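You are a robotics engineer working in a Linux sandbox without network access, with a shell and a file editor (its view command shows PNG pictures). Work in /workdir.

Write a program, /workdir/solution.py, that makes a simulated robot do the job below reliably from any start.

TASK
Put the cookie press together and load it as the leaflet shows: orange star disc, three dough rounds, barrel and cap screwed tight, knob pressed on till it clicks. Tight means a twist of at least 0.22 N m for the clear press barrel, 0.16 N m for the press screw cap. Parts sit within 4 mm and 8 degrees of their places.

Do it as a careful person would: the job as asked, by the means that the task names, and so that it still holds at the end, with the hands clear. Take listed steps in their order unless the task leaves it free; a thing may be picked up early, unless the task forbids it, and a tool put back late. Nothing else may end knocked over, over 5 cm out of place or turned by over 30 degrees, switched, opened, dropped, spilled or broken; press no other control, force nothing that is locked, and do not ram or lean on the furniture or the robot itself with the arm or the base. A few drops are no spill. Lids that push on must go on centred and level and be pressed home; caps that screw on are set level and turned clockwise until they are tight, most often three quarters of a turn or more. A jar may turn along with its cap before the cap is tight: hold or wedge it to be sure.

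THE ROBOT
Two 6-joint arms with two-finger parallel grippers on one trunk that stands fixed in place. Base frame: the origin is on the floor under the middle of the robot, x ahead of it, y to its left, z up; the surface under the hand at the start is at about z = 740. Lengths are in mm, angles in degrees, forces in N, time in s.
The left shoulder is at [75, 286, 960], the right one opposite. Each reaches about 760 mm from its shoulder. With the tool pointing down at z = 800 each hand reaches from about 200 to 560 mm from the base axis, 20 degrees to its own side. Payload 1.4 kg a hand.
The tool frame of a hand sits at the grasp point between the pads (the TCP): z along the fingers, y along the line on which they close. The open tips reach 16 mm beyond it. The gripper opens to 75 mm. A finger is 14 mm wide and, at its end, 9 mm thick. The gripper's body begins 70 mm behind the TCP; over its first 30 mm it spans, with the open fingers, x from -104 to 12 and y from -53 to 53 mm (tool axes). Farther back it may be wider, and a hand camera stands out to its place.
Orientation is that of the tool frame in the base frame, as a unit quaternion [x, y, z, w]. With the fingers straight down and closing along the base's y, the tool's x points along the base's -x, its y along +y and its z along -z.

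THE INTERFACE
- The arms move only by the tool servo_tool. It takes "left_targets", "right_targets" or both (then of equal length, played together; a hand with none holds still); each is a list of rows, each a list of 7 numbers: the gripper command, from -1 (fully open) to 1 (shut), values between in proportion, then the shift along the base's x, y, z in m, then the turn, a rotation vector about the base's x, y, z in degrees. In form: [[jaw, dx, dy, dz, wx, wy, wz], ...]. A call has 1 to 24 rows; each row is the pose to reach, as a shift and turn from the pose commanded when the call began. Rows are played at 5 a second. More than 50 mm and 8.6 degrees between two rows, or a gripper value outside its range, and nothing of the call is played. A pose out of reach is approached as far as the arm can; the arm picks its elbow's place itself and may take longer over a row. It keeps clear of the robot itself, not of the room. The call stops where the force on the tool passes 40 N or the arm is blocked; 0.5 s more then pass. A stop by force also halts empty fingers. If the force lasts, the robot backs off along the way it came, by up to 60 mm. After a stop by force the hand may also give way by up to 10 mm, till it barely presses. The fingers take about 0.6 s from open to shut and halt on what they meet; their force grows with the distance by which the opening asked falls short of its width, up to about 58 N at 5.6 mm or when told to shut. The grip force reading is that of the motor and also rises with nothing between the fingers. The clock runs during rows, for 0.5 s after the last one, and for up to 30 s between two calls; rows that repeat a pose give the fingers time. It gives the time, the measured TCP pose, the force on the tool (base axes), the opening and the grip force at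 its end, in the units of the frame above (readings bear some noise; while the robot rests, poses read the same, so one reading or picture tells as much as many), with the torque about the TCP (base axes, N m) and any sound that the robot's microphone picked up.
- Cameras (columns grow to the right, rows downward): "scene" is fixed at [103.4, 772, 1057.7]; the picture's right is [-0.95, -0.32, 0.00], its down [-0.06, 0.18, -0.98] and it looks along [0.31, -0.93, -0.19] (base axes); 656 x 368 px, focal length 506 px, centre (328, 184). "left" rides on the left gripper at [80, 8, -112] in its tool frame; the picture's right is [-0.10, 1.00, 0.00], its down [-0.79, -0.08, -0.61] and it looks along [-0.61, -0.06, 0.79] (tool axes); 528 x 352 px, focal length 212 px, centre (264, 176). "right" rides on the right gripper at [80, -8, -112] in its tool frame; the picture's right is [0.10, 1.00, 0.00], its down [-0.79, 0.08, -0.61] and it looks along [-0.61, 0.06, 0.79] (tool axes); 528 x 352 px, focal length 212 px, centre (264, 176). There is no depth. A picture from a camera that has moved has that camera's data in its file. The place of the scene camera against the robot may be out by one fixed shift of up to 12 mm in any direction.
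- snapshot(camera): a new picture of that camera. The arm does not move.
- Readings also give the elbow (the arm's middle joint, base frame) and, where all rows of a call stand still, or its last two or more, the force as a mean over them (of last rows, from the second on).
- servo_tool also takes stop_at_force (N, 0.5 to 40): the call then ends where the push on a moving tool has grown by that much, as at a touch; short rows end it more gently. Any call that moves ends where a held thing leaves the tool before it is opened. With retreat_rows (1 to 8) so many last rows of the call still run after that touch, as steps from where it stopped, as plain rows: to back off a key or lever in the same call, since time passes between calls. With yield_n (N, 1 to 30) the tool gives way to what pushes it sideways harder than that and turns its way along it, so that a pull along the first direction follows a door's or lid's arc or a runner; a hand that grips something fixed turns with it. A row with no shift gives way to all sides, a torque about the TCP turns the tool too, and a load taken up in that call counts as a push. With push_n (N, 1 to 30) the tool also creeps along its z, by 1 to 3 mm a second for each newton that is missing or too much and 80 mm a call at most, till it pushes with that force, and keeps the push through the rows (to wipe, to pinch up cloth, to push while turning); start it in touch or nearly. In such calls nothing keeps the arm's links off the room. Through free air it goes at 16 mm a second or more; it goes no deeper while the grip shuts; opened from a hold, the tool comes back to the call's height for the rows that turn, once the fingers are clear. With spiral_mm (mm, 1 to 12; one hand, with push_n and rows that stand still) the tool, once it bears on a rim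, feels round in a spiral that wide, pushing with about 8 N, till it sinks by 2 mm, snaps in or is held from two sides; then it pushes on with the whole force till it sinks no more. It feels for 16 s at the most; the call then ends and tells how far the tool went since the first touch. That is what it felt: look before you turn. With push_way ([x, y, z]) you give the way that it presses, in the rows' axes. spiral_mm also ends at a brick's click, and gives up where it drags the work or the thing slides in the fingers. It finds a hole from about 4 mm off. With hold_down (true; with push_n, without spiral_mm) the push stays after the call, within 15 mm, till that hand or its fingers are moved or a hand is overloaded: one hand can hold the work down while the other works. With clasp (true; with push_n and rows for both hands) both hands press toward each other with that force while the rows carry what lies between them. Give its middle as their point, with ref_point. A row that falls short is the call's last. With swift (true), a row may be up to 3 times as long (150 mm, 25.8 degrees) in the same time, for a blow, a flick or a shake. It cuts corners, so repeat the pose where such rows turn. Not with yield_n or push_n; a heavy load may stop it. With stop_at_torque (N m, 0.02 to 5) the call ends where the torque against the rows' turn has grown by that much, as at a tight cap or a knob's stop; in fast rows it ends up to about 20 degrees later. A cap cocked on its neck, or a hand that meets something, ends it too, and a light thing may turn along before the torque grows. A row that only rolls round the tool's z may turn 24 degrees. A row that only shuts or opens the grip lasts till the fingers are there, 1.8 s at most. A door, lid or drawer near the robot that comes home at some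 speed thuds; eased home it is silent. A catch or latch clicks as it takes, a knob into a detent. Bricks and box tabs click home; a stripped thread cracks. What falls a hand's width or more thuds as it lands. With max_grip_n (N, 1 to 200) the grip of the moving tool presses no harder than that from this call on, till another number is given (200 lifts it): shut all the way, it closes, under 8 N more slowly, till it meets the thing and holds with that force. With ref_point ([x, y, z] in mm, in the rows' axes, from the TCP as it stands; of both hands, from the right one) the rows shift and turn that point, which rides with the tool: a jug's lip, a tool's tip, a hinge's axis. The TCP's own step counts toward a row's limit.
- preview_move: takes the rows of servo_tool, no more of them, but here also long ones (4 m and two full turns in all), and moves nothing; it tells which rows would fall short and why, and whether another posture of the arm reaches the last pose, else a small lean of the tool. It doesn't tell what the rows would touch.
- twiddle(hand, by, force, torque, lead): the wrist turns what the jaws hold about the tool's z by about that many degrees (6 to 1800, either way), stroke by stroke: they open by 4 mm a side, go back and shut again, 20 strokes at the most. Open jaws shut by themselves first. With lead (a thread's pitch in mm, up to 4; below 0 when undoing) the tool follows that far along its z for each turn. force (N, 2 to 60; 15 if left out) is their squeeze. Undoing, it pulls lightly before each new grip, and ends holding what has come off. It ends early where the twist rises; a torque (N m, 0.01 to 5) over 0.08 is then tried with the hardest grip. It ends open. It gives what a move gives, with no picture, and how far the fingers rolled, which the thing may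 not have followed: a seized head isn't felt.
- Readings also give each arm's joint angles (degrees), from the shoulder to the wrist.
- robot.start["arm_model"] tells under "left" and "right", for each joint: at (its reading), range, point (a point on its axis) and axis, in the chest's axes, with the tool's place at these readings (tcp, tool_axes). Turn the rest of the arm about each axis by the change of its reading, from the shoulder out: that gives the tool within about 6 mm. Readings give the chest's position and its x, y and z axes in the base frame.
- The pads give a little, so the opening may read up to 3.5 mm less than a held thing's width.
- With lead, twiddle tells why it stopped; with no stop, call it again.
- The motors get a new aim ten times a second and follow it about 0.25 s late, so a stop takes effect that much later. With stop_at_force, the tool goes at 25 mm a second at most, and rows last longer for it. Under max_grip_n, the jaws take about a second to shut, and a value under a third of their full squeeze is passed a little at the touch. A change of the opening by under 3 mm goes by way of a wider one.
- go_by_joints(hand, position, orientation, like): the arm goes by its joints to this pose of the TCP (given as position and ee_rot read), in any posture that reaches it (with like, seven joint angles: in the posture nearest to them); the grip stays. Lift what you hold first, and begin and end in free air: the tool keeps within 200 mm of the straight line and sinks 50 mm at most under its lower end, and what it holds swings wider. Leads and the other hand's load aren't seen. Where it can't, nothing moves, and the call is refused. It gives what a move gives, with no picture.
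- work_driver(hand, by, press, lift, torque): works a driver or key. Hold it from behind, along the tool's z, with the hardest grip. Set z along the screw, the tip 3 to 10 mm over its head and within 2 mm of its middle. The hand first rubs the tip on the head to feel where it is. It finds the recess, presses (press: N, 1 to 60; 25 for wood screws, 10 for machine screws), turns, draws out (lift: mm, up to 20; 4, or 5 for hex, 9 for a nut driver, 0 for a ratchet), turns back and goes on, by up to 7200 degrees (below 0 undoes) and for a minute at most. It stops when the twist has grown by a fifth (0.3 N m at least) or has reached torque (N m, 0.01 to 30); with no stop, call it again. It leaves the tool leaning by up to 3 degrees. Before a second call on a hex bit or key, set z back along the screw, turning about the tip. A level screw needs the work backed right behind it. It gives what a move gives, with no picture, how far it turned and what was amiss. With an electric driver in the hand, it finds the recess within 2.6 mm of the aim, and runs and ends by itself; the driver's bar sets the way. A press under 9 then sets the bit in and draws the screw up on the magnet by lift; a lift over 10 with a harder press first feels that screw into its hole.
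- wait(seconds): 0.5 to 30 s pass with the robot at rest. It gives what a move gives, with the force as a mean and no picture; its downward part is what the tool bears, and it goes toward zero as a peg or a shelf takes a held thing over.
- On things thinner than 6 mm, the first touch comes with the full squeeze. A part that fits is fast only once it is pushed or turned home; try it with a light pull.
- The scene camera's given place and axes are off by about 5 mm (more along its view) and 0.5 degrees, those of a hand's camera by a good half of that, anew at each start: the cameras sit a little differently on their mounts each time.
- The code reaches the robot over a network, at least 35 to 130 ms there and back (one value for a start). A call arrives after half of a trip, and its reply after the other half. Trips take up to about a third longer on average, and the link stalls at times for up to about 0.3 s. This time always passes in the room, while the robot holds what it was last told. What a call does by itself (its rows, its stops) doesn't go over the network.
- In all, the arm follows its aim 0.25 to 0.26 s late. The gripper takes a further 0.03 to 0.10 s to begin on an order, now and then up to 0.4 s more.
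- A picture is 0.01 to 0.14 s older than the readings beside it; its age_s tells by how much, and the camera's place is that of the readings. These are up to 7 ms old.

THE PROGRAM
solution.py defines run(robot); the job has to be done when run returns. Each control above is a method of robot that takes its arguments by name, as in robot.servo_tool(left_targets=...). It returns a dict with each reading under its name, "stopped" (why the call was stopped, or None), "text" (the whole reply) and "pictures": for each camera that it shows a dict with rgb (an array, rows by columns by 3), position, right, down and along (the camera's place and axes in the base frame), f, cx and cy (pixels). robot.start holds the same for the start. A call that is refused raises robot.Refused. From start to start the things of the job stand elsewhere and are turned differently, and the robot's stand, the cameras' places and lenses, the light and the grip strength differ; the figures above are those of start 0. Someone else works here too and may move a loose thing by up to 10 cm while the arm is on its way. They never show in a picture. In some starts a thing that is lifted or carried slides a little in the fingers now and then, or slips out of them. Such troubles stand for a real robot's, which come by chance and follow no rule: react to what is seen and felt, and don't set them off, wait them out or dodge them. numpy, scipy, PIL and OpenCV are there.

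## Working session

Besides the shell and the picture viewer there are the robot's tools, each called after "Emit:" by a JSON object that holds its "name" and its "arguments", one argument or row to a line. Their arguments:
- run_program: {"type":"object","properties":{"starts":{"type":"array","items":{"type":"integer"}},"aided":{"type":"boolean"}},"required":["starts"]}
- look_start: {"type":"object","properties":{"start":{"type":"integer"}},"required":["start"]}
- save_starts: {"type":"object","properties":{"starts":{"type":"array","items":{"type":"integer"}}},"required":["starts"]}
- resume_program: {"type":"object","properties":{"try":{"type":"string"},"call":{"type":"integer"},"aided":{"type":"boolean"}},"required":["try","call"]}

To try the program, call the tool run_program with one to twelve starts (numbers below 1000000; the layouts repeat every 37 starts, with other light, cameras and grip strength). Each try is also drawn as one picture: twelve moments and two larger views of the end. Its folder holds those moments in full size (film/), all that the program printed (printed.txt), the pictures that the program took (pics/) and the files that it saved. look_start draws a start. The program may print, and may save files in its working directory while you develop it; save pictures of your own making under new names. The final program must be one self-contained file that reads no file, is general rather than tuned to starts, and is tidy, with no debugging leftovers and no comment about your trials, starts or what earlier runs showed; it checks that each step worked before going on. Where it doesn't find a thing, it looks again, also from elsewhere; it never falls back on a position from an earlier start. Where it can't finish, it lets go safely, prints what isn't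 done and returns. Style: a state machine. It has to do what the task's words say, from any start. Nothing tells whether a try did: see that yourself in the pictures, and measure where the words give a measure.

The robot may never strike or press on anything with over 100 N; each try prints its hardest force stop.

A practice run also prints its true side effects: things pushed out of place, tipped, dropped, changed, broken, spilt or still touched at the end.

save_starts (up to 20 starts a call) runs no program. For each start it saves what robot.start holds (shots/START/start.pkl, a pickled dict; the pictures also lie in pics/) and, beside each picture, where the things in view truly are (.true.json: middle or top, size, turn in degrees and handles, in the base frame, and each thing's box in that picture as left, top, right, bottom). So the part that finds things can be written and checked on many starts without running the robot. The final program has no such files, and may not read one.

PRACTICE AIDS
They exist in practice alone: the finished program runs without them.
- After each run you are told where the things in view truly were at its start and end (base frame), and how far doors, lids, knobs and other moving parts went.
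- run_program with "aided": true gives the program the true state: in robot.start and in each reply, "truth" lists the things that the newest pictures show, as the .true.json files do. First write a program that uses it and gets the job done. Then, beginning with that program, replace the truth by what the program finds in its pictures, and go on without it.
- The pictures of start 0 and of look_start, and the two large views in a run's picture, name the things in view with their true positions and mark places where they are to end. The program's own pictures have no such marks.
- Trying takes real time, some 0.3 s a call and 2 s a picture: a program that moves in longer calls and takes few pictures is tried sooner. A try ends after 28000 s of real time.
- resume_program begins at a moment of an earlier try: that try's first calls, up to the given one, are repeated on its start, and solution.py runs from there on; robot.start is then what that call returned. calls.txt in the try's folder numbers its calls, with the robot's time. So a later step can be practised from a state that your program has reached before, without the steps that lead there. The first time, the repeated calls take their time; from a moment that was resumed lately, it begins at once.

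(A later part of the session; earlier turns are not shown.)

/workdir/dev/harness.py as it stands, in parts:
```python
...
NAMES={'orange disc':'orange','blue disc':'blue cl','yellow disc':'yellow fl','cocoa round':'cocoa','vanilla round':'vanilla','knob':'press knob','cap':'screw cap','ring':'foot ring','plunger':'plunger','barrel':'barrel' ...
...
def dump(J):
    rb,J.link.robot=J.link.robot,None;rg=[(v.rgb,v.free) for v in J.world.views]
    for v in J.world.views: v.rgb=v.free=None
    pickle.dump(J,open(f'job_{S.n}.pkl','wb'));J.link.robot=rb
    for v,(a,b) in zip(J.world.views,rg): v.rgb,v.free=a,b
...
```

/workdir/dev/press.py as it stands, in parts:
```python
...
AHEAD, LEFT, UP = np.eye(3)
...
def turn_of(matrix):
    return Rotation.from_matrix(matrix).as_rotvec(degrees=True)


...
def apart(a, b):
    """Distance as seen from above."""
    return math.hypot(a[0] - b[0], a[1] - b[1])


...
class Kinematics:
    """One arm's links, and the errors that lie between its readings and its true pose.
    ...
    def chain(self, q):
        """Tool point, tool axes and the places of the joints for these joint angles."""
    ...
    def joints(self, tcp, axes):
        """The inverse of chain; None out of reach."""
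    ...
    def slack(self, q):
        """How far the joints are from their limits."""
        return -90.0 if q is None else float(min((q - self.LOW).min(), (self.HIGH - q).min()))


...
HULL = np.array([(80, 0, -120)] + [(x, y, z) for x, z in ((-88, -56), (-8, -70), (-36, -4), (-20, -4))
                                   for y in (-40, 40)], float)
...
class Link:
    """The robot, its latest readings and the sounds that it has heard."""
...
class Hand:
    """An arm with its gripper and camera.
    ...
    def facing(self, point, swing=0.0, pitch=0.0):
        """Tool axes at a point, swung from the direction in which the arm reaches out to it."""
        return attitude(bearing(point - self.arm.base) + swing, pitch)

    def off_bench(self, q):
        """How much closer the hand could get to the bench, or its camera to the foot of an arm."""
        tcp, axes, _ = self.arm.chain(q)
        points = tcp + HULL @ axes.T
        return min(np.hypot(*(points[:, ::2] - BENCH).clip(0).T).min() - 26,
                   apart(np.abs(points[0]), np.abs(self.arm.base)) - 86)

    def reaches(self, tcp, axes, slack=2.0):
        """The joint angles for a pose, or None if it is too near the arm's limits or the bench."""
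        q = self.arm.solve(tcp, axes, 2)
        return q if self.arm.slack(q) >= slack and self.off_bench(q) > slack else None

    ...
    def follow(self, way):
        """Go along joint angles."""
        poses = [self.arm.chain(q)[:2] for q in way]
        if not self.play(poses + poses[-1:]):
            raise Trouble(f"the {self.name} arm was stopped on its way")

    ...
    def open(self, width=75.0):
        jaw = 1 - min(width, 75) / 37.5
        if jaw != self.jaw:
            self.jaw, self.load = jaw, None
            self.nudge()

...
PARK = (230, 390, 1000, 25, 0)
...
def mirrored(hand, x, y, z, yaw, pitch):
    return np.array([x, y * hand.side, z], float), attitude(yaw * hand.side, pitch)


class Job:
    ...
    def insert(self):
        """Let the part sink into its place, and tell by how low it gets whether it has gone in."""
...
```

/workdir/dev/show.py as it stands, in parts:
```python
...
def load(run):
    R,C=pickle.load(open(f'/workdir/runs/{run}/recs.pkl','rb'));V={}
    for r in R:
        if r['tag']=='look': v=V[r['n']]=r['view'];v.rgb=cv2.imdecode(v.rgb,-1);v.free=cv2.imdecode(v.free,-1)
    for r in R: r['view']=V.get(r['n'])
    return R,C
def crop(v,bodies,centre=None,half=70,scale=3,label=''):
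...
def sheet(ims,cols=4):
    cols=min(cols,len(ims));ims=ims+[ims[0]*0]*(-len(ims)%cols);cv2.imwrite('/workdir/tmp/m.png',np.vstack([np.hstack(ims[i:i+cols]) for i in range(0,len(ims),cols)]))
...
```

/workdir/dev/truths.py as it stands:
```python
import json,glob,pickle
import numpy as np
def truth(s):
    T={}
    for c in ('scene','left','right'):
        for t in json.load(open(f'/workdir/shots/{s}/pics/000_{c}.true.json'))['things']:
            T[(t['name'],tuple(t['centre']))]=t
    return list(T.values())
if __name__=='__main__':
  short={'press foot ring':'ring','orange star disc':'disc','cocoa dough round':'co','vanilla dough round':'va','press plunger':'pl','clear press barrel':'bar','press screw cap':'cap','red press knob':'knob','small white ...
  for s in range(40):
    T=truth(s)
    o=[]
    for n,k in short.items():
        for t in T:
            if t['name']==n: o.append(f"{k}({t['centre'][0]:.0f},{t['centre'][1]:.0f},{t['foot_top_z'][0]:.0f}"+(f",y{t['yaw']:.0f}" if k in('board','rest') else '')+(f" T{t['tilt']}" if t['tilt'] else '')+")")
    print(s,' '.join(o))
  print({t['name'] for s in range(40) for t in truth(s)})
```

```bash
cd /workdir; cat dev/show.py; cat dev/tplan.py | head -60; for s in 0 1 5 6 30 32; do echo == $s; grep -E "DROPPED|FELL|TROUBLE" runs/054_start$s/log.txt | cut -c1-120; done
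```

```text
"""python3 dev/show.py run n1 n2 ... : crops of the recorded views with fitted contours"""
import sys,pickle; sys.path.insert(0,'/workdir/dev')
from press import *
def load(run):
    R,C=pickle.load(open(f'/workdir/runs/{run}/recs.pkl','rb'));V={}
    for r in R:
        if r['tag']=='look': v=V[r['n']]=r['view'];v.rgb=cv2.imdecode(v.rgb,-1);v.free=cv2.imdecode(v.free,-1)
    for r in R: r['view']=V.get(r['n'])
    return R,C
def crop(v,bodies,centre=None,half=70,scale=3,label=''):
    c=v.project(bodies[0].middle if centre is None else centre)
    M=np.float32([[scale,0,-(c[0]-half-.5)*scale-.5],[0,scale,-(c[1]-half-.5)*scale-.5]])
    im=cv2.warpAffine(v.rgb[...,::-1],M,(int(2*half*scale),)*2,flags=cv2.INTER_CUBIC)
    for b,col in zip(bodies,[(0,255,0),(255,0,255),(0,255,255)]):
        for p in (v.project(b.contour(v.eye)[0])-c+half)*scale: 
            x,y=int(p[0]),int(p[1])
            if 0<=x<im.shape[1]-1 and 0<=y<im.shape[0]-1: im[y:y+2,x:x+1]=col
    cv2.putText(im,label,(3,14),0,.5,(0,0,255),1);return im
def sheet(ims,cols=4):
    cols=min(cols,len(ims));ims=ims+[ims[0]*0]*(-len(ims)%cols);cv2.imwrite('/workdir/tmp/m.png',np.vstack([np.hstack(ims[i:i+cols]) for i in range(0,len(ims),cols)]))
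if __name__=='__main__':
    ims=[];full=False
    for a in sys.argv[1:]:
        if a=='full': full=True;continue
        if 'start' in a: R=load(a)[0];run=a;continue
        rs=[r for r in R if r['n']==int(a)];v=rs[0]['view']
        bs=[r['body'] if r['tag']=='measure' else r['body'].placed(v.tcp,v.tool) for r in rs if 'body' in r][::-1]
        if full: ims.append(v.rgb[...,::-1].copy());cv2.putText(ims[-1],f"{run[-7:]} {a}",(3,14),0,.5,(0,0,255),1)
        else: ims.append(crop(v,bs,None if bs else v.tcp+v.tool[:,2]*30,label=f"{run[-7:]} {a} {rs[0]['state']}",half=65,scale=2.5))
    sheet(ims,2 if full else 4)
"""offline: plan all layouts from the truth"""
import sys,time; sys.path.insert(0,'/workdir/dev')
from press import *
from truths import truth
import pickle
N={'orange star disc':DISC,'blue clover disc':BLUE,'yellow flower disc':YELLOW,'cocoa dough round':COCOA,'vanilla dough round':VANILLA,'red press knob':KNOB,'press screw cap':CAP,'press foot ring':RING,'press plunger':PLUNGER,'clear press barrel':BARREL}
class Rb: Refused=Exception
def setpose(J,h,q):
    p,R,_=h.arm.chain(q);J.link.now[h.name+'_position']=p;J.link.now[h.name+'_ee_rot']=Rotation.from_matrix(R).as_quat()
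def fake(s):
    rb=Rb();rb.start=pickle.load(open(f'/workdir/shots/{s}/start.pkl','rb'));J=Job(rb);T=truth(s);P=J.planner;g=P.grid
    for t in sorted(T,key=lambda t:'orange' not in t['name']):
        if t['name'] in N: J.world.things.append(Thing(N[t['name']],Body(N[t['name']].shape,[*t['centre'][:2],max(740,t['foot_top_z'][0])])))
    F=np.array([t.body.foot for t in J.world.things]);edge=max(F[:,0].max()+50-430,min(F[:,0].min()-25,380))
    bare=((g.x[:,None]>edge)&(g.x[:,None]<edge+430)&(g.y>F[:,1].min()-30)).astype(np.uint8)
    for t in T:
        if 'size' in t and t['name'] not in N:
            a=np.radians(t['yaw']);dx=g.x[:,None]-t['centre'][0];dy=g.y-t['centre'][1]
            bare[(abs(dx*np.cos(a)+dy*np.sin(a))<t['size'][0]/2)&(abs(-dx*np.sin(a)+dy*np.cos(a))<t['size'][1]/2)]=0
    D=[t.body.foot for t in J.world.things if t.kind in(DISC,BLUE,YELLOW)];al=max((a-b for a in D for b in D),key=np.linalg.norm);al=al/np.linalg.norm(al) if al.any() else AHEAD
    P.rest=[(*(D[0]+k*al)[:2],32,750) for k in range(-90,91,15)]
    for r in P.rest: bare[g.distance_from(r)<30]=0
    P.bare=bare;P.leaflet=edge+430;J.press=next(t for t in J.world.things if t.kind is RING)
    return J
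if __name__=='__main__':
  for s in map(int,sys.argv[1:]):
    t0=time.time();J=fake(s);P=J.planner;o=[]
    try: place,J.main=P.site(J.press,J.hands)
    except Trouble as e: print(s,e);continue
    mv=apart(place,J.press.body.foot);o.append(f"{J.main.name[0]}({place[0]:.0f},{place[1]:.0f}) mv{mv:.0f} r{apart(place,J.main.arm.base):.0f}/{apart(place,J.other(J.main).arm.base):.0f}")
    def grip(t,H):
        try:
            g=J.best_grip(t,HANDLING[t.kind],place,H);z=g.axes[:,2]
            room=P.room_at(g.hand,[g.pose(t.body,b) for b in(0,25,50)],g.handling.opening,P.obstacles(t))
            o.append(f"{t.kind.name[:3]}:{g.hand.name[0]}{np.degrees(np.arccos(-z[2])):.0f}"+(f"({room:.0f})" if room<10 else ''))
        except Trouble: o.append(t.kind.name.upper()+'!!')
    if mv>5: grip(J.press,(0,35))
    J.press.body=Body(RING.shape,place)
    for k,st in enumerate(STEPS):
        J.done=k;t=min([t for t in J.world.things if t.kind is st.kind],key=lambda t:apart(t.body.foot,place));grip(t,(st.release,st.mouth+30))
        J.world.things.remove(t);J.loose=J.press.kind;J.restack(st.seat)
        if st.twist:
            h=J.main;g=J.screwing_grip();h.load=g.handling.load(J.press.kind.shape,0)
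            room=P.room_at(h,[upright(h,h.load,place+z*UP,sw) for sw in(100,0,-100) for z in(0,50)],75,P.obstacles(J.press))
            J.world.things.remove(J.press);setpose(J,h,h.reaches(*g.pose(J.press.body)))
            try: m,p=P.meeting(h,J.other(h));o.append(f"[{room and round(room)} {m[0]:.0f},{m[1]:.0f},{m[2]:.0f},{p}]")
            except Trouble: o.append('MEET!!')
            J.world.things.append(J.press);h.load=None
    print(s,*o,'%.0fs'%(time.time()-t0),flush=True)
== 0
85 t164 DROPPED knob tilt 69 [354.5 255.6 775.3]
88 t169   FELL knob [391, 327, 754] y143 T180 z740 by 80
90 t170   FELL knob [391, 327, 754] y143 T180 z740 by 80
104 t195 DROPPED barrel tilt 70 [334.1 -51.7 796. ]
107 t200   FELL barrel [335, -64, 767] y171 T86 z731 by 12
144 t265 DROPPED cocoa round tilt 88 [527.4 262.1 778.7]
147 t270   FELL cocoa round [522, 305, 752] y-37 T180 z740 by 43
149 t272   FELL cocoa round [522, 305, 752] y-37 T180 z740 by 43
162 t299 DROPPED vanilla round tilt 88 [553.1 216.8 788.3]
165 t305   FELL vanilla round [551, 261, 752] y-115 T180 z740 by 44
167 t306   FELL vanilla round [551, 261, 752] y-115 T180 z740 by 44
== 1
48 t107 TROUBLE a move was refused (row 1 steps farther than a row can; nothing moved)
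== 5
74 t156 TROUBLE the fingers met something on their way to the knob
92 t189 DROPPED barrel tilt 69 [299.9  13.9 797.3]
95 t194   FELL barrel [316, 13, 764] y-35 T90 z736 by 16
97 t195   FELL barrel [316, 13, 764] y-35 T90 z736 by 16
131 t251 DROPPED cocoa round tilt 88 [ 513.5 -218.9  789. ]
134 t258   FELL cocoa round [516, -218, 760] y-35 T90 z732 by 3
147 t280 DROPPED vanilla round tilt 88 [ 317.4 -223.5  784.1]
150 t286   FELL vanilla round [289, -193, 752] y129 T180 z740 by 42
152 t287   FELL vanilla round [289, -193, 752] y129 T180 z740 by 42
== 6
108 t226 DROPPED barrel tilt 69 [ 531.3 -205.4  799.9]
111 t231   FELL barrel [525, -191, 764] y28 T90 z740 by 16
113 t232   FELL barrel [525, -191, 764] y28 T90 z740 by 16
127 t266 DROPPED plunger tilt 90 [436.  209.6 789.1]
130 t272   FELL plunger [416, 247, 753] y-130 T102 z719 by 42
132 t274   FELL plunger [416, 247, 753] y-130 T102 z719 by 42
145 t299 DROPPED cocoa round tilt 88 [ 349.7 -221.1  789.6]
148 t306   FELL cocoa round [317, -198, 752] y85 T180 z740 by 40
150 t307   FELL cocoa round [317, -198, 752] y85 T180 z740 by 40
== 30
56 t115 TROUBLE the fingers met something on their way to the ring
69 t138 DROPPED knob tilt 70 [545.8 138.2 876.8]
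73 t147   FELL knob [604, 182, 754] y-57 T180 z740 by 73
75 t152   FELL knob [604, 182, 754] y-57 T180 z740 by 73
88 t176 DROPPED barrel tilt 70 [526.8 253.4 794.5]
91 t181   FELL barrel [526, 243, 764] y-20 T90 z731 by 10
105 t208 DROPPED plunger tilt 90 [ 519.3 -156.8  787.5]
108 t214   FELL plunger [498, -165, 753] y-76 T102 z718 by 23
110 t215   FELL plunger [498, -165, 753] y-76 T102 z718 by 23
124 t242 DROPPED cocoa round tilt 88 [527.  134.  783.5]
127 t248   FELL cocoa round [496, 121, 752] y-51 T180 z740 by 34
129 t252   FELL cocoa round [496, 121, 752] y-51 T180 z740 by 34
142 t279 DROPPED vanilla round tilt 88 [ 353.1 -169.3  791.7]
145 t285   FELL vanilla round [311, -151, 752] y175 T180 z740 by 46
147 t286   FELL vanilla round [311, -151, 752] y175 T180 z740 by 46
== 32
105 t210 DROPPED barrel tilt 70 [427.3 -85.5 793. ]
108 t215   FELL barrel [413, -64, 764] y-91 T90 z733 by 26
110 t216   FELL barrel [413, -64, 764] y-91 T90 z733 by 26
127 t246 DROPPED plunger tilt 90 [ 530.1 -252.2  786.1]
130 t251   FELL plunger [488, -259, 753] y-86 T102 z722 by 43
132 t252   FELL plunger [488, -259, 753] y-86 T102 z722 by 43
147 t280 DROPPED cocoa round tilt 88 [ 538.9 -137.7  790.2]
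150 t287   FELL cocoa round [504, -161, 752] y-15 T180 z740 by 42
152 t289   FELL cocoa round [504, -161, 752] y-15 T180 z740 by 42
166 t317 DROPPED vanilla round tilt 88 [ 275.4 -104.1  786.9]
169 t324   FELL vanilla round [274, -125, 752] y-162 T180 z740 by 21
171 t325   FELL vanilla round [274, -125, 752] y-162 T180 z740 by 21
```

```bash
cd /workdir; ls runs/053_start101/pics | grep png | awk -F_ '$1>=440' | tr '\n' ' '; echo; cat runs/053_start101/printed.txt; grep -n snapshot runs/053_start101/calls.txt | tail -22 | cut -c1-100
```

```text
443_right.png 456_right.png 459_right.png 469_right.png 472_right.png 491_left.png 493_left.png 506_left.png 519_left.png 523_left.png 527_left.png 539_left.png 546_left.png 548_left.png 550_left.png 552_left.png 554_left.png 556_left.png 558_left.png 562_right.png 564_right.png 566_right.png 568_right.png 570_right.png 574_left.png 576_left.png 578_left.png 580_left.png 582_left.png 584_left.png 586_left.png 590_right.png 592_right.png 594_right.png 596_right.png 598_right.png 600_right.png 602_right.png 606_left.png 608_left.png 610_left.png 612_left.png 614_left.png 616_left.png 619_left.png 622_right.png 624_right.png 626_right.png 628_right.png 630_right.png 632_right.png 634_right.png 638_left.png 640_left.png 642_left.png 644_left.png 646_left.png 649_left.png 652_right.png 654_right.png 656_right.png 658_right.png 660_right.png 664_left.png 666_left.png 668_left.png 670_left.png 672_left.png 674_left.png 676_left.png 680_right.png 682_right.png 684_right.png 686_right.png 688_right.png 690_right.png 694_left.png 696_left.png 698_left.png 700_left.png 702_left.png 704_left.png 706_left.png 
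line_up: the right hand lost its load
recover: the cap is nowhere to be seen
tighten: the fingers missed the ring
recover: the press is nowhere to be seen
recover: the press is nowhere to be seen
recover: the press is nowhere to be seen
recover: the press is nowhere to be seen
recover: the press is nowhere to be seen
not done: cap, knob
603:603 1065.5 s snapshot
605:605 1069.7 s snapshot
609:609 1078.2 s snapshot
611:611 1080.7 s snapshot
613:613 1082.6 s snapshot
615:615 1087.1 s snapshot
617:617 1091.1 s snapshot
619:619 1094.2 s snapshot
621:621 1098.8 s snapshot
624:624 1106.0 s snapshot
626:626 1108.8 s snapshot
628:628 1113.5 s snapshot
630:630 1117.4 s snapshot
632:632 1120.6 s snapshot
634:634 1124.4 s snapshot
638:638 1133.2 s snapshot
640:640 1135.6 s snapshot
642:642 1137.6 s snapshot
644:644 1142.0 s snapshot
646:646 1146.2 s snapshot
648:648 1149.3 s snapshot
650:650 1154.0 s snapshot
```

```bash
cd /workdir; cat > tmp/v1.py <<'E'
import sys; sys.path.insert(0,'/workdir/dev')
from show import *
from harness import NAMES
ims=[]
for s in (0,5,6,30,32):
    R,C=load(f'054_start{s}')
    for r in R:
        if r['tag']=='look' and r['state'].startswith('fallen') and r['state'].endswith('0'):
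            nm=r['state'][7:-2]
            T=[t for t in r['truth'] if NAMES[nm] in t['name']]
            if not T: continue
            t=min(T,key=lambda t:apart(t['centre'],r['lost'].middle))
            if 'round' in nm and t['tilt']>170: continue
            ims.append(crop(r['view'],[],np.array(t['centre'],float),half=75,scale=2,label=f"{s} {r['n']} {nm} T{t['tilt']}"))
sheet(ims)
E
python3 tmp/v1.py
```

```text
(no output)
```

View /workdir/tmp/m.png

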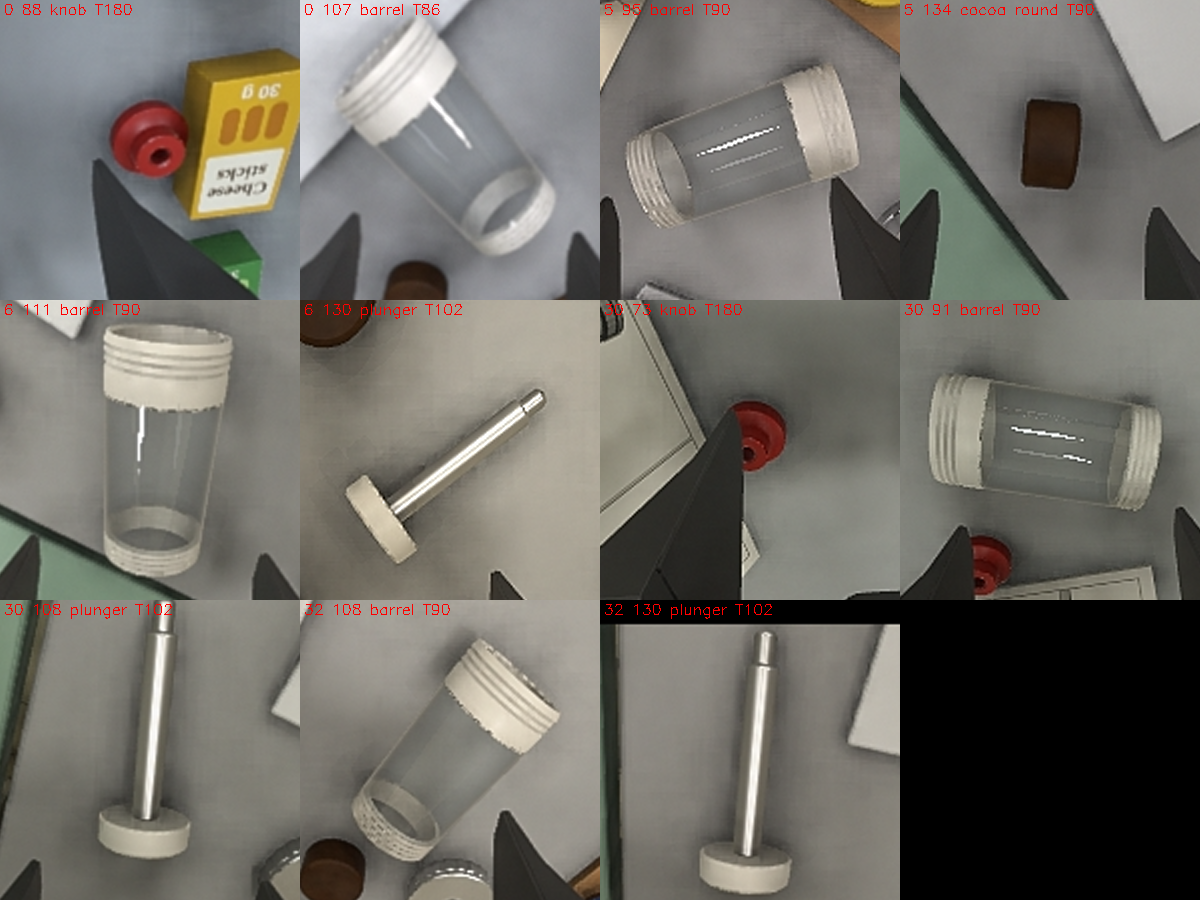

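```bash
cd /workdir; python3 - <<'E'
import cv2,numpy as np
ims=[cv2.imread(f'runs/053_start101/pics/{n}.png') for n in ('456_right','459_right','469_right','472_right')]
cv2.imwrite('tmp/m.png',np.vstack([np.hstack(ims[:2]),np.hstack(ims[2:])]))
E
```

```text
(no output)
```

View /workdir/tmp/m.png

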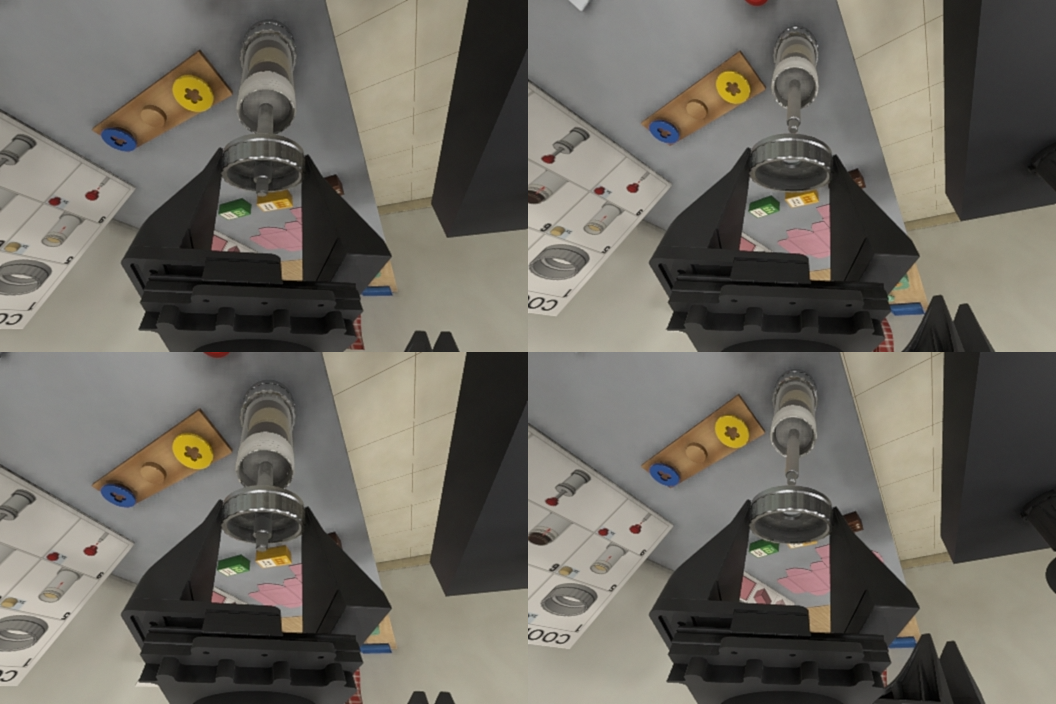

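```bash
cd /workdir; python3 - <<'E'
import sys,pickle; sys.path.insert(0,'dev')
from press import *
np.set_printoptions(precision=1,suppress=True,linewidth=200)
for run,n in (('054_start30',56),('054_start5',74),('054_start1',48)):
    R,C=pickle.load(open(f'runs/{run}/recs.pkl','rb'))
    print(run)
    for c in C:
        if n-4<c[0]<=n and c[2]=='servo_tool':
            h='left' if 'left_targets' in c[3] else 'right';o=c[4]
            print(c[0],h,len(c[3][h+'_targets']),np.array(c[3][h+'_targets'][-1][1:4])*1000,np.array(o[h+'_position']),np.array(o[h+'_joint angles']),np.array(o[h+'_wrist_force']),o['stopped'],[k for k in o if not k.startswith(('left','right','chest'))])
E
grep -B3 "TROUBLE" runs/054_start30/log.txt runs/054_start5/log.txt | cut -c1-200; sed -n 54,57p runs/054_start30/calls.txt | cut -c1-400
```

```text
054_start30
53 left 17 [  78.5 -345.4 -187.1] [308.8  46.4 816.8] [32.2 54.5  0.  74.3 74.1 70.  37.8] [-1.4  0.9  0.5] None ['stopped', 't', 'truth']
55 left 4 [ -4.7  -3.2 -25.4] [306.8  43.4 791.4] [32.8 57.   0.  75.5 70.  70.1 38.6] [-2.8  1.8 -0.2] None ['stopped', 't', 'truth']
56 left 7 [ -9.9  -1.9 -27. ] [301.2  40.4 774. ] [33.4 58.1  0.  77.7 66.1 69.7 39.2] [2.1 0.8 5.7] None ['stopped', 't', 'truth']
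054_start5
71 left 14 [ 57.8  87.6 -34.8] [502.6 302.1 824.9] [-13.8  65.6   0.   49.4  80.1  64.9  56.7] [-5.5 -1.1 -0.3] None ['stopped', 't', 'truth']
73 left 4 [ -0.8  -8.6 -25.6] [502.9 292.3 800.3] [-12.8  67.3   0.   51.9  75.8  64.2  57.6] [-0.4 -0.3  0.6] None ['stopped', 't', 'truth']
74 left 7 [ -3.   -5.6 -28.1] [501.6 288.4 781.7] [-12.5  68.    0.   55.   71.5  63.8  58. ] [4.3 3.5 4.1] None ['stopped', 't', 'truth']
054_start1
45 right 3 [0. 0. 0.] [309.3 181.8 800.6] [ 75.5  76.1   0.   33.7  70.4 119.8 -93.4] [-0.9 -8.8  0.5] None ['stopped', 't', 'truth']
46 right 3 [0. 0. 0.] [309.6 182.4 791.1] [ 75.5  77.2   0.   33.6  69.4 119.8 -93.4] [ 4.   6.7 -1. ] None ['stopped', 't', 'truth']
47 right 15 [-6.2  0.8 24.2] [309.4 182.1 790.3] [ 75.5  77.3   0.   33.7  69.4 119.8 -93.3] [ 0.5 -2.2  0.2] None ['stopped', 't', 'truth']
48 right 22 [-10.5 -17.   74.9] [309.4 182.  790.4] [ 75.5  77.2   0.   33.7  69.4 119.8 -93.3] [ 0.4 -0.3 -0.5] None ['stopped', 't', 'truth']
runs/054_start30/log.txt-47 t98   SUNK cap to -0.2 want 0
runs/054_start30/log.txt-51 t102   measure cap True q0.63 [533.1 -55.4 740. ] moved [ 0.6 -0.3  0. ] true [537, -52, 748] y-54 T0 z740 
runs/054_start30/log.txt-54 t111   measure ring True q0.47 [291.   39.3 740.1] moved [-0.5 -0.7  0. ] true [295, 42, 752] y-68 T0 z740 
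runs/054_start30/log.txt:56 t115 TROUBLE the fingers met something on their way to the ring
--
runs/054_start5/log.txt-64 t139   SUNK ring to 0.3 want 0
runs/054_start5/log.txt-68 t143   measure ring True q0.48 [441.7  18.8 740. ] moved [-0.7  0.1  0. ] true [445, 21, 752] y-127 T0 z740 
runs/054_start5/log.txt-72 t152   measure knob True q0.63 [497.3 278.1 740. ] moved [-0.1 -0.4  0. ] true [499, 281, 754] y-171 T0 z740 
runs/054_start5/log.txt:74 t156 TROUBLE the fingers met something on their way to the knob
54 110.9 s snapshot
55 112.6 s servo_tool
56 114.6 s servo_tool
57 116.5 s servo_tool
```

```bash
cd /workdir; cat runs/054_start1/log.txt | cut -c1-220 | tail -22; ls runs/054_start1 runs/054_start1/film; python3 - <<'E'
import sys,pickle; sys.path.insert(0,'dev')
from press import *
np.set_printoptions(precision=1,suppress=True,linewidth=200)
R,C=pickle.load(open(f'runs/054_start1/recs.pkl','rb'))
for c in C:
    if 38<c[0] and c[2]=='servo_tool':
        h='left' if 'left_targets' in c[3] else 'right';o=c[4]
        print(c[0],h,len(c[3][h+'_targets']),np.array(c[3][h+'_targets'][-1][1:])*[1000,1000,1000,1,1,1],np.array(o[h+'_position']),np.array(o[h+'_joint angles']),np.array(o[h+'_wrist_force']),o['stopped'],o['left_position'])
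E
python3 dev/show.py full 054_start30 54 054_start5 72
```

```text
Traceback (most recent call last):
  File "/workdir/dev/drops.py", line 46, in collect
    else: J.set_down()
          ~~~~~~~~~~^^
  File "/workdir/dev/press.py", line 1463, in set_down
    self.travel(hand, *upright(hand, hand.load, place + 35 * UP, swing))
    ~~~~~~~~~~~^^^^^^^^^^^^^^^^^^^^^^^^^^^^^^^^^^^^^^^^^^^^^^^^^^^^^^^^^
  File "/workdir/dev/press.py", line 1320, in travel
    hand.follow(self.planner.way(hand, goal))
    ~~~~~~~~~~~^^^^^^^^^^^^^^^^^^^^^^^^^^^^^^
  File "/workdir/dev/press.py", line 882, in follow
    if not self.play(poses + poses[-1:]):
           ~~~~~~~~~^^^^^^^^^^^^^^^^^^^^
  File "/workdir/dev/press.py", line 848, in play
    if not self.servo(moves, **options):
           ~~~~~~~~~~^^^^^^^^^^^^^^^^^^
  File "/workdir/dev/press.py", line 825, in servo
    stopped = self.link.servo(**{f"{self.name}_targets": rows}, **options)["stopped"]
              ~~~~~~~~~~~~~~~^^^^^^^^^^^^^^^^^^^^^^^^^^^^^^^^^^^^^^^^^^^^^
  File "/workdir/dev/press.py", line 756, in servo
    raise Trouble(f"a move was refused ({refusal})") from refusal
press.Trouble: a move was refused (row 1 steps farther than a row can; nothing moved)
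runs/054_start1:
calls.txt
film
film.png
log.txt
pics
printed.txt
recs.pkl
solution.py

runs/054_start1/film:
00_0s.png
01_6s.png
02_19s.png
03_26s.png
04_33s.png
05_38s.png
06_79s.png
07_85s.png
08_94s.png
09_99s.png
10_111s.png
11_115s.png
39 right 22 [-251.1  306.    42.4    0.9   -0.7   45.5] [298.9 170.4 860.3] [ 76.1  66.1   0.   39.6  74.7 119.2 -92.4] [-1.4 -2.1 -0.6] None [230.8, 391.5, 1002.1]
40 right 22 [  6.5  11.  -45.1  -0.8  -0.1   0.3] [309.8 180.9 815.8] [ 75.4  75.4   0.   31.5  73.6 119.7 -93.6] [ 0.3 -5.9  0.9] None [230.8, 391.5, 1002.1]
41 right 15 [ -2.6   3.1 -13.2   0.    0.3  -0. ] [309.5 180.9 815.7] [ 75.4  75.4   0.   31.5  73.6 119.7 -93.6] [-0.4 -7.6  0.3] None [230.8, 391.5, 1002.1]
43 right 21 [ -4.    5.6 -31.4  -1.2  -5.3   0.2] [309.7 181.1 816. ] [ 75.4  75.4   0.   31.6  73.5 119.7 -93.6] [ 0.6 -2.5  0.4] None [230.8, 391.5, 1002.1]
44 right 4 [0. 0. 0. 0. 0. 0.] [309.5 181.9 807.8] [ 75.5  75.8   0.   32.7  71.8 119.8 -93.5] [1.5 0.  1.2] None [230.8, 391.5, 1002.2]
45 right 3 [0. 0. 0. 0. 0. 0.] [309.3 181.8 800.6] [ 75.5  76.1   0.   33.7  70.4 119.8 -93.4] [-0.9 -8.8  0.5] None [230.8, 391.5, 1002.2]
46 right 3 [0. 0. 0. 0. 0. 0.] [309.6 182.4 791.1] [ 75.5  77.2   0.   33.6  69.4 119.8 -93.4] [ 4.   6.7 -1. ] None [230.8, 391.5, 1002.2]
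47 right 15 [-6.2  0.8 24.2 -0.  -0.   0. ] [309.4 182.1 790.3] [ 75.5  77.3   0.   33.7  69.4 119.8 -93.3] [ 0.5 -2.2  0.2] None [230.8, 391.5, 1002.2]
48 right 22 [-10.5 -17.   74.9   0.    0.    0. ] [309.4 182.  790.4] [ 75.5  77.2   0.   33.7  69.4 119.8 -93.3] [ 0.4 -0.3 -0.5] None [230.8, 391.5, 1002.2]
49 right 22 [-3.6  4.  16.9 -1.4 -5.   0.2] [309.4 182.  790.4] [ 75.5  77.2   0.   33.7  69.4 119.8 -93.3] [ 1.5 -0.6 -1. ] None [230.8, 391.5, 1002.2]
50 right 5 [-3.6  4.  16.9 -1.4 -5.   0.2] [309.4 182.  790.4] [ 75.5  77.2   0.   33.7  69.4 119.8 -93.3] [ 1.6 -0.3 -0.3] None [230.8, 391.5, 1002.2]
52 right 22 [-3.9  4.5 -6.1 -1.4 -5.   0.2] [309.4 182.  790.4] [ 75.5  77.2   0.   33.7  69.4 119.8 -93.3] [1.  0.7 0.4] None [230.8, 391.5, 1002.2]
53 right 3 [-3.9  4.5 -6.1 -1.4 -5.   0.2] [309.4 182.  790.4] [ 75.5  77.2   0.   33.7  69.4 119.8 -93.3] [ 1.4 -0.8 -0.1] None [230.8, 391.5, 1002.2]
54 right 4 [0. 0. 0. 0. 0. 0.] [309.4 182.  790.4] [ 75.5  77.2   0.   33.7  69.4 119.8 -93.3] [ 0.6 -0.1  0. ] None [230.8, 391.5, 1002.2]
55 right 15 [-6.2  0.8 24.2 -0.  -0.   0. ] [309.4 182.  790.4] [ 75.5  77.2   0.   33.7  69.4 119.8 -93.3] [ 1.5 -0.2 -0.8] None [230.8, 391.5, 1002.2]
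56 right 22 [-10.5 -17.   74.9   0.    0.    0. ] [309.5 182.  790.4] [ 75.5  77.2   0.   33.7  69.4 119.8 -93.3] [ 1.6 -0.6 -0.3] None [230.8, 391.5, 1002.2]
```

View /workdir/tmp/m.png

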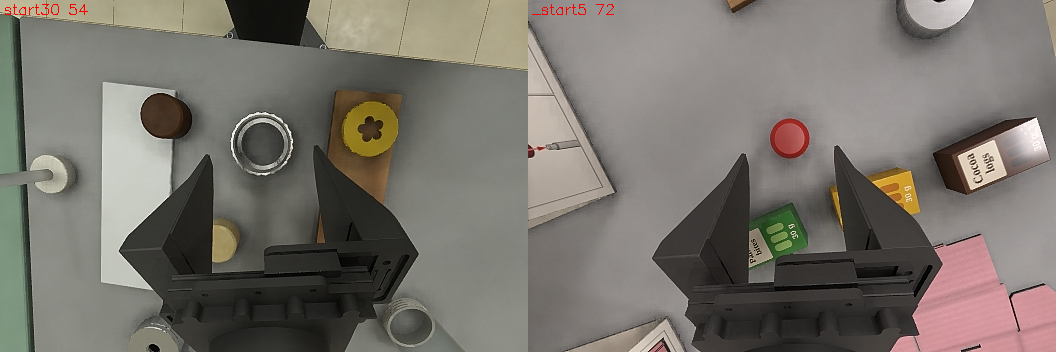

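```bash
cd /workdir; cat > solution.py <<'E'
import numpy as np
def run(robot):
    s=robot.start
    print(s['right_position'],s['right_joint angles'])
    for d in ([0,0,-.01],[0,0,.01],[.01,0,0],[.01,-.01,.01],[0,-.01,0],[-.002,.003,-.013]):
        r=robot.preview_move(right_targets=[[1,*d,0,0,0]])
        print(d,r['text'][:300])
E
python3 - <<'E'
import sys,pickle; sys.path.insert(0,'/workdir/dev')
from press import *
np.set_printoptions(precision=1,suppress=True,linewidth=200)
K=Kinematics(-1)
for q in ([75.4,75.4,31.5,73.6,119.7,-93.6],[75.5,77.3,33.7,69.4,119.8,-93.3]):
    t,a,j=K.chain(np.array(q));print(t,np.array(j),t+HULL@a.T,sep='\n')
from truths import truth
for s in (0,5,30): print([(t['name'],t['centre'],t.get('size')) for t in truth(s) if 'size' in t and not any(w in t['name'] for w in('disc','dough','press'))])
E
```

```text
[309.9 180.9 816. ]
[[  65.  -280.6  960. ]
 [ 129.4  -33.4 1026.5]
 [ 192.9  210.3 1012.7]
 [ 192.8  209.7  938.7]]
[[321.  184.5 959.7]
 [215.8 241.  819.6]
 [199.9 162.7 822.8]
 [277.6 230.6 871.3]
 [261.7 152.2 874.4]
 [285.1 226.2 800.1]
 [269.2 147.8 803.3]
 [298.8 223.7 808. ]
 [282.9 145.4 811.2]]
[309.4 181.8 789.7]
[[  65.  -280.6  960. ]
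 [ 129.5  -31.3 1018. ]
 [ 192.1  211.   986.3]
 [ 192.   210.5  912.2]]
[[320.2 184.8 933.5]
 [215.4 242.2 793.3]
 [199.3 163.9 796.1]
 [277.1 231.4 845.1]
 [260.9 153.1 847.9]
 [284.8 227.2 773.9]
 [268.7 148.9 776.8]
 [298.5 224.7 781.9]
 [282.3 146.4 784.7]]
[('small white board', [363.0, -136.0, 743.0], [75.0, 220.0, 6.0]), ('clear square lid', [333.0, -422.0, 760.0], [169.0, 169.0, 40.0]), ('brown carton', [288.0, 364.0, 754.0], [40.0, 72.0, 28.0]), ('yellow carton', [398.0, 364.0, 754.0], [40.0, 72.0, 28.0])]
[('small white board', [437.0, -139.0, 743.0], [75.0, 220.0, 6.0]), ('brown carton', [338.0, 364.0, 754.0], [40.0, 72.0, 28.0]), ('yellow carton', [448.0, 364.0, 754.0], [40.0, 72.0, 28.0]), ('clear square lid', [383.0, -422.0, 760.0], [169.0, 169.0, 40.0])]
[('small white board', [363.0, -86.0, 743.0], [75.0, 220.0, 6.0]), ('brown carton', [288.0, 414.0, 754.0], [40.0, 72.0, 28.0]), ('yellow carton', [398.0, 414.0, 754.0], [40.0, 72.0, 28.0]), ('clear square lid', [333.0, -372.0, 760.0], [169.0, 169.0, 40.0])]
```

Emit:
{"name": "resume_program", "arguments": {
  "try": "054_start1",
  "call": 40
}}

```text
start 1: the program ran to its end; ended at 99 s after 6 calls; force stops 0; side effects: press cap is still touched; picture: runs/055_start1/film.png
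truly, at the start (base frame, mm): press foot ring middle [346.0, -60.0, 752.0], turned 25.0 degrees; orange star disc middle [356.0, 92.0, 760.0], turned -91.0 degrees; cocoa dough round middle [277.0, -237.0, 755.0], turned 75.0 degrees; vanilla dough round middle [268.0, 4.0, 752.0], turned 9.0 degrees; cocoa dough round middle [452.0, -15.0, 752.0], turned -141.0 degrees; press plunger middle [419.0, 244.0, 785.0], turned 63.0 degrees; clear press barrel middle [507.0, -277.0, 787.0], turned 51.0 degrees; press screw cap middle [554.0, -149.0, 748.0], turned 169.0 degrees; red press knob middle [587.0, 148.0, 754.0], turned -43.0 degrees; yellow flower disc middle [276.0, 93.0, 760.0], turned -91.0 degrees; wooden disc rest middle [356.0, 92.0, 749.0], turned -91.0 degrees; small white board middle [363.0, -186.0, 743.0], turned -90.0 degrees; blue clover disc middle [436.0, 90.0, 760.0], turned -91.0 degrees; brown carton middle [288.0, 314.0, 754.0], turned -86.0 degrees; yellow carton middle [398.0, 314.0, 754.0], turned -95.0 degrees; clear square lid middle [333.0, -472.0, 760.0], turned -90.0 degrees
truly, at the end (base frame, mm): press foot ring middle [346.0, -60.0, 752.0], turned 25.0 degrees; orange star disc middle [356.0, 92.0, 760.0], turned -91.0 degrees; cocoa dough round middle [277.0, -237.0, 755.0], turned 75.0 degrees; vanilla dough round middle [268.0, 4.0, 752.0], turned 9.0 degrees; cocoa dough round middle [452.0, -15.0, 752.0], turned -141.0 degrees; press plunger middle [419.0, 244.0, 785.0], turned 63.0 degrees; clear press barrel middle [507.0, -277.0, 787.0], turned 51.0 degrees; press screw cap middle [309.0, 184.0, 791.0], turned -147.0 degrees; red press knob middle [587.0, 148.0, 754.0], turned -43.0 degrees; yellow flower disc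 middle [276.0, 93.0, 760.0], turned -91.0 degrees; wooden disc rest middle [356.0, 92.0, 749.0], turned -91.0 degrees; brown carton middle [288.0, 314.0, 754.0], turned -86.0 degrees; yellow carton middle [398.0, 314.0, 754.0], turned -95.0 degrees; blue clover disc middle [436.0, 90.0, 760.0], turned -91.0 degrees; green carton middle [508.0, 314.0, 754.0], turned -87.0 degrees; pink cookie mailer right inner wall middle [350.0, 423.0, 741.0], turned to -0.0 degrees (shut 90.0, open 0.0)
truly, parts that move: pink cookie mailer right inner wall turns from 90 (shut) to 0 (open) degrees: -0 at the start, -0 to -0 on the way, -0 at the end; pink cookie mailer right wall top turns from 90 (shut) to 0 (open) degrees: -0 at the start, -0 to -0 on the way, -0 at the end; pink cookie mailer right outer wall turns from 90 (shut) to 0 (open) degrees: -0 at the start, -0 to -0 on the way, -0 at the end; pink cookie mailer right back ear turns from 90 (shut) to 0 (open) degrees: 0 at the start, 0 to 0 on the way, 0 at the end
[309.7, 181.6, 815.9] [75.4, 75.5, 0.0, 31.2, 73.6, 119.6, -93.4]
[0, 0, -0.01] every row is in reach
[0, 0, 0.01] every row is in reach
[0.01, 0, 0] every row is in reach
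[0.01, -0.01, 0.01] every row is in reach
[0, -0.01, 0] every row is in reach
[-0.002, 0.003, -0.013] right hand would fall short: row 1 (row 1: the arm would meet the robot's body; short by 4.0 mm and 0.0 degrees; no clear posture reaches the last pose from here; it does with the tool turned by [11.0, 9.0, 5.0] degrees about the base axes)
```

```bash
cd /workdir; ls dev; cat runs/052_start29/solution.py | head -40; cat runs/052_start29/printed.txt | head
```

```text
__pycache__
ba0.py
bare.py
base.py
brief.sh
build.sh
cal0.py
col0.py
depth.py
drops.py
ed.py
fing0.py
fing1.py
fit0.py
fit1.py
fit2.py
harness.py
kin.py
kin0.py
lag.py
mont.py
press.py
prof.py
replay.py
rz.py
seq.py
show.py
stub.py
sum.sh
sum2.sh
tcover.py
tdough.py
tdough2.py
tfill.py
tinsp.py
tload.py
tplan.py
tplan2.py
truecam.py
truths.py
tsurvey.py
tvisit.py
xarm.py
import sys,re; sys.path.insert(0,'/workdir/dev')
from press import *
def run(robot):
    link=Link(robot)
    s=robot.snapshot(camera='right'); link.now={**robot.start,**s}
    H=Hand(link,'right',-1)
    link.now=robot.servo_tool(right_targets=[[-1,0.01*k,0,0.01*k,0,0,0] for k in range(1,10)])
    tcp,axes=H.told_pose
    out=[]
    def test(a,pts):
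        rows=[[-1.0,*((p-tcp)/1000),*turn_of(a@axes.T)] for p in pts]
        t=robot.preview_move(right_targets=[[float(v) for v in row] for row in rows])['text']
        m=re.search(r'\(row (\d+): ([^;]*); short by ([\d.]+)',t)
        out.append((a,pts,int(m[1])-1 if m else None,m[2] if m else ''))
    for pitch in (0,-10,-20,-30,-45):
      for z in (760,800,830):
        for y in (-60,-160,-280):
            for yaw in (0,30,60):
                test(attitude(yaw,pitch),[np.array([x,y,z]) for x in range(236,140,-4)])
    import pickle;pickle.dump(out,open('prev.pkl','wb'))
```

```bash
cd /workdir; cat > solution.py <<'E'
import sys,re,pickle; sys.path.insert(0,'/workdir/dev')
from press import *
def run(robot):
    link=Link(robot)
    link.now={**robot.start}
    Hs=[Hand(link,'left',1),Hand(link,'right',-1)]
    H=Hs[int(abs(robot.start['left_position'][0])*10)%2]
    for h in Hs: h.follow(np.linspace(h.q,h.reaches(*mirrored(h,*(PARK if h is not H else (380,150,950,-20,0)))),30))
    tcp,axes=H.told_pose;rng=np.random.default_rng(int(abs(robot.start['left_position'][1])*10))
    out=[]
    while len(out)<330:
        p=np.array([330,rng.uniform(-330,330),rng.uniform(750,880)]);pitch=rng.choice([rng.uniform(-50,0),rng.uniform(-50,70)])
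        a=H.facing(p,rng.uniform(-118,118),pitch)
        p[0]=420
        while p[0]>180:
            q=H.arm.joints(p,a)
            if H.arm.slack(q)>2 and H.off_bench(q)<38: break
            p[0]-=3
        else: continue
        pts=[p-4*k*AHEAD for k in range(-2,16)];qs=[H.arm.joints(x,a) for x in pts]
        n=next((k for k,q in enumerate(qs) if H.arm.slack(q)<1),99)
        if n<12: continue
        pts=pts[:n];qb=H.arm.joints(pts[0]+30*AHEAD,a)
        if H.arm.slack(qb)<1: qb=qs[0]
        pre=[H.arm.chain(q)[:2] for q in np.linspace(H.q,qb,6)[1:]]
        rows=[[-1.0,*((x-tcp)/1000),*turn_of(b@axes.T)] for x,b in pre+[(x,a) for x in pts]]
        try: t=robot.preview_move(**{H.name+'_targets':[[float(v) for v in row] for row in rows]})['text']
        except robot.Refused as e: t='refused '+str(e)
        out.append((H.side,a,pitch,pts,t))
    pickle.dump(out,open('prev.pkl','wb'));print(H.name,out[0][-1],out[1][-1])
E
```

```text
(no output)
```

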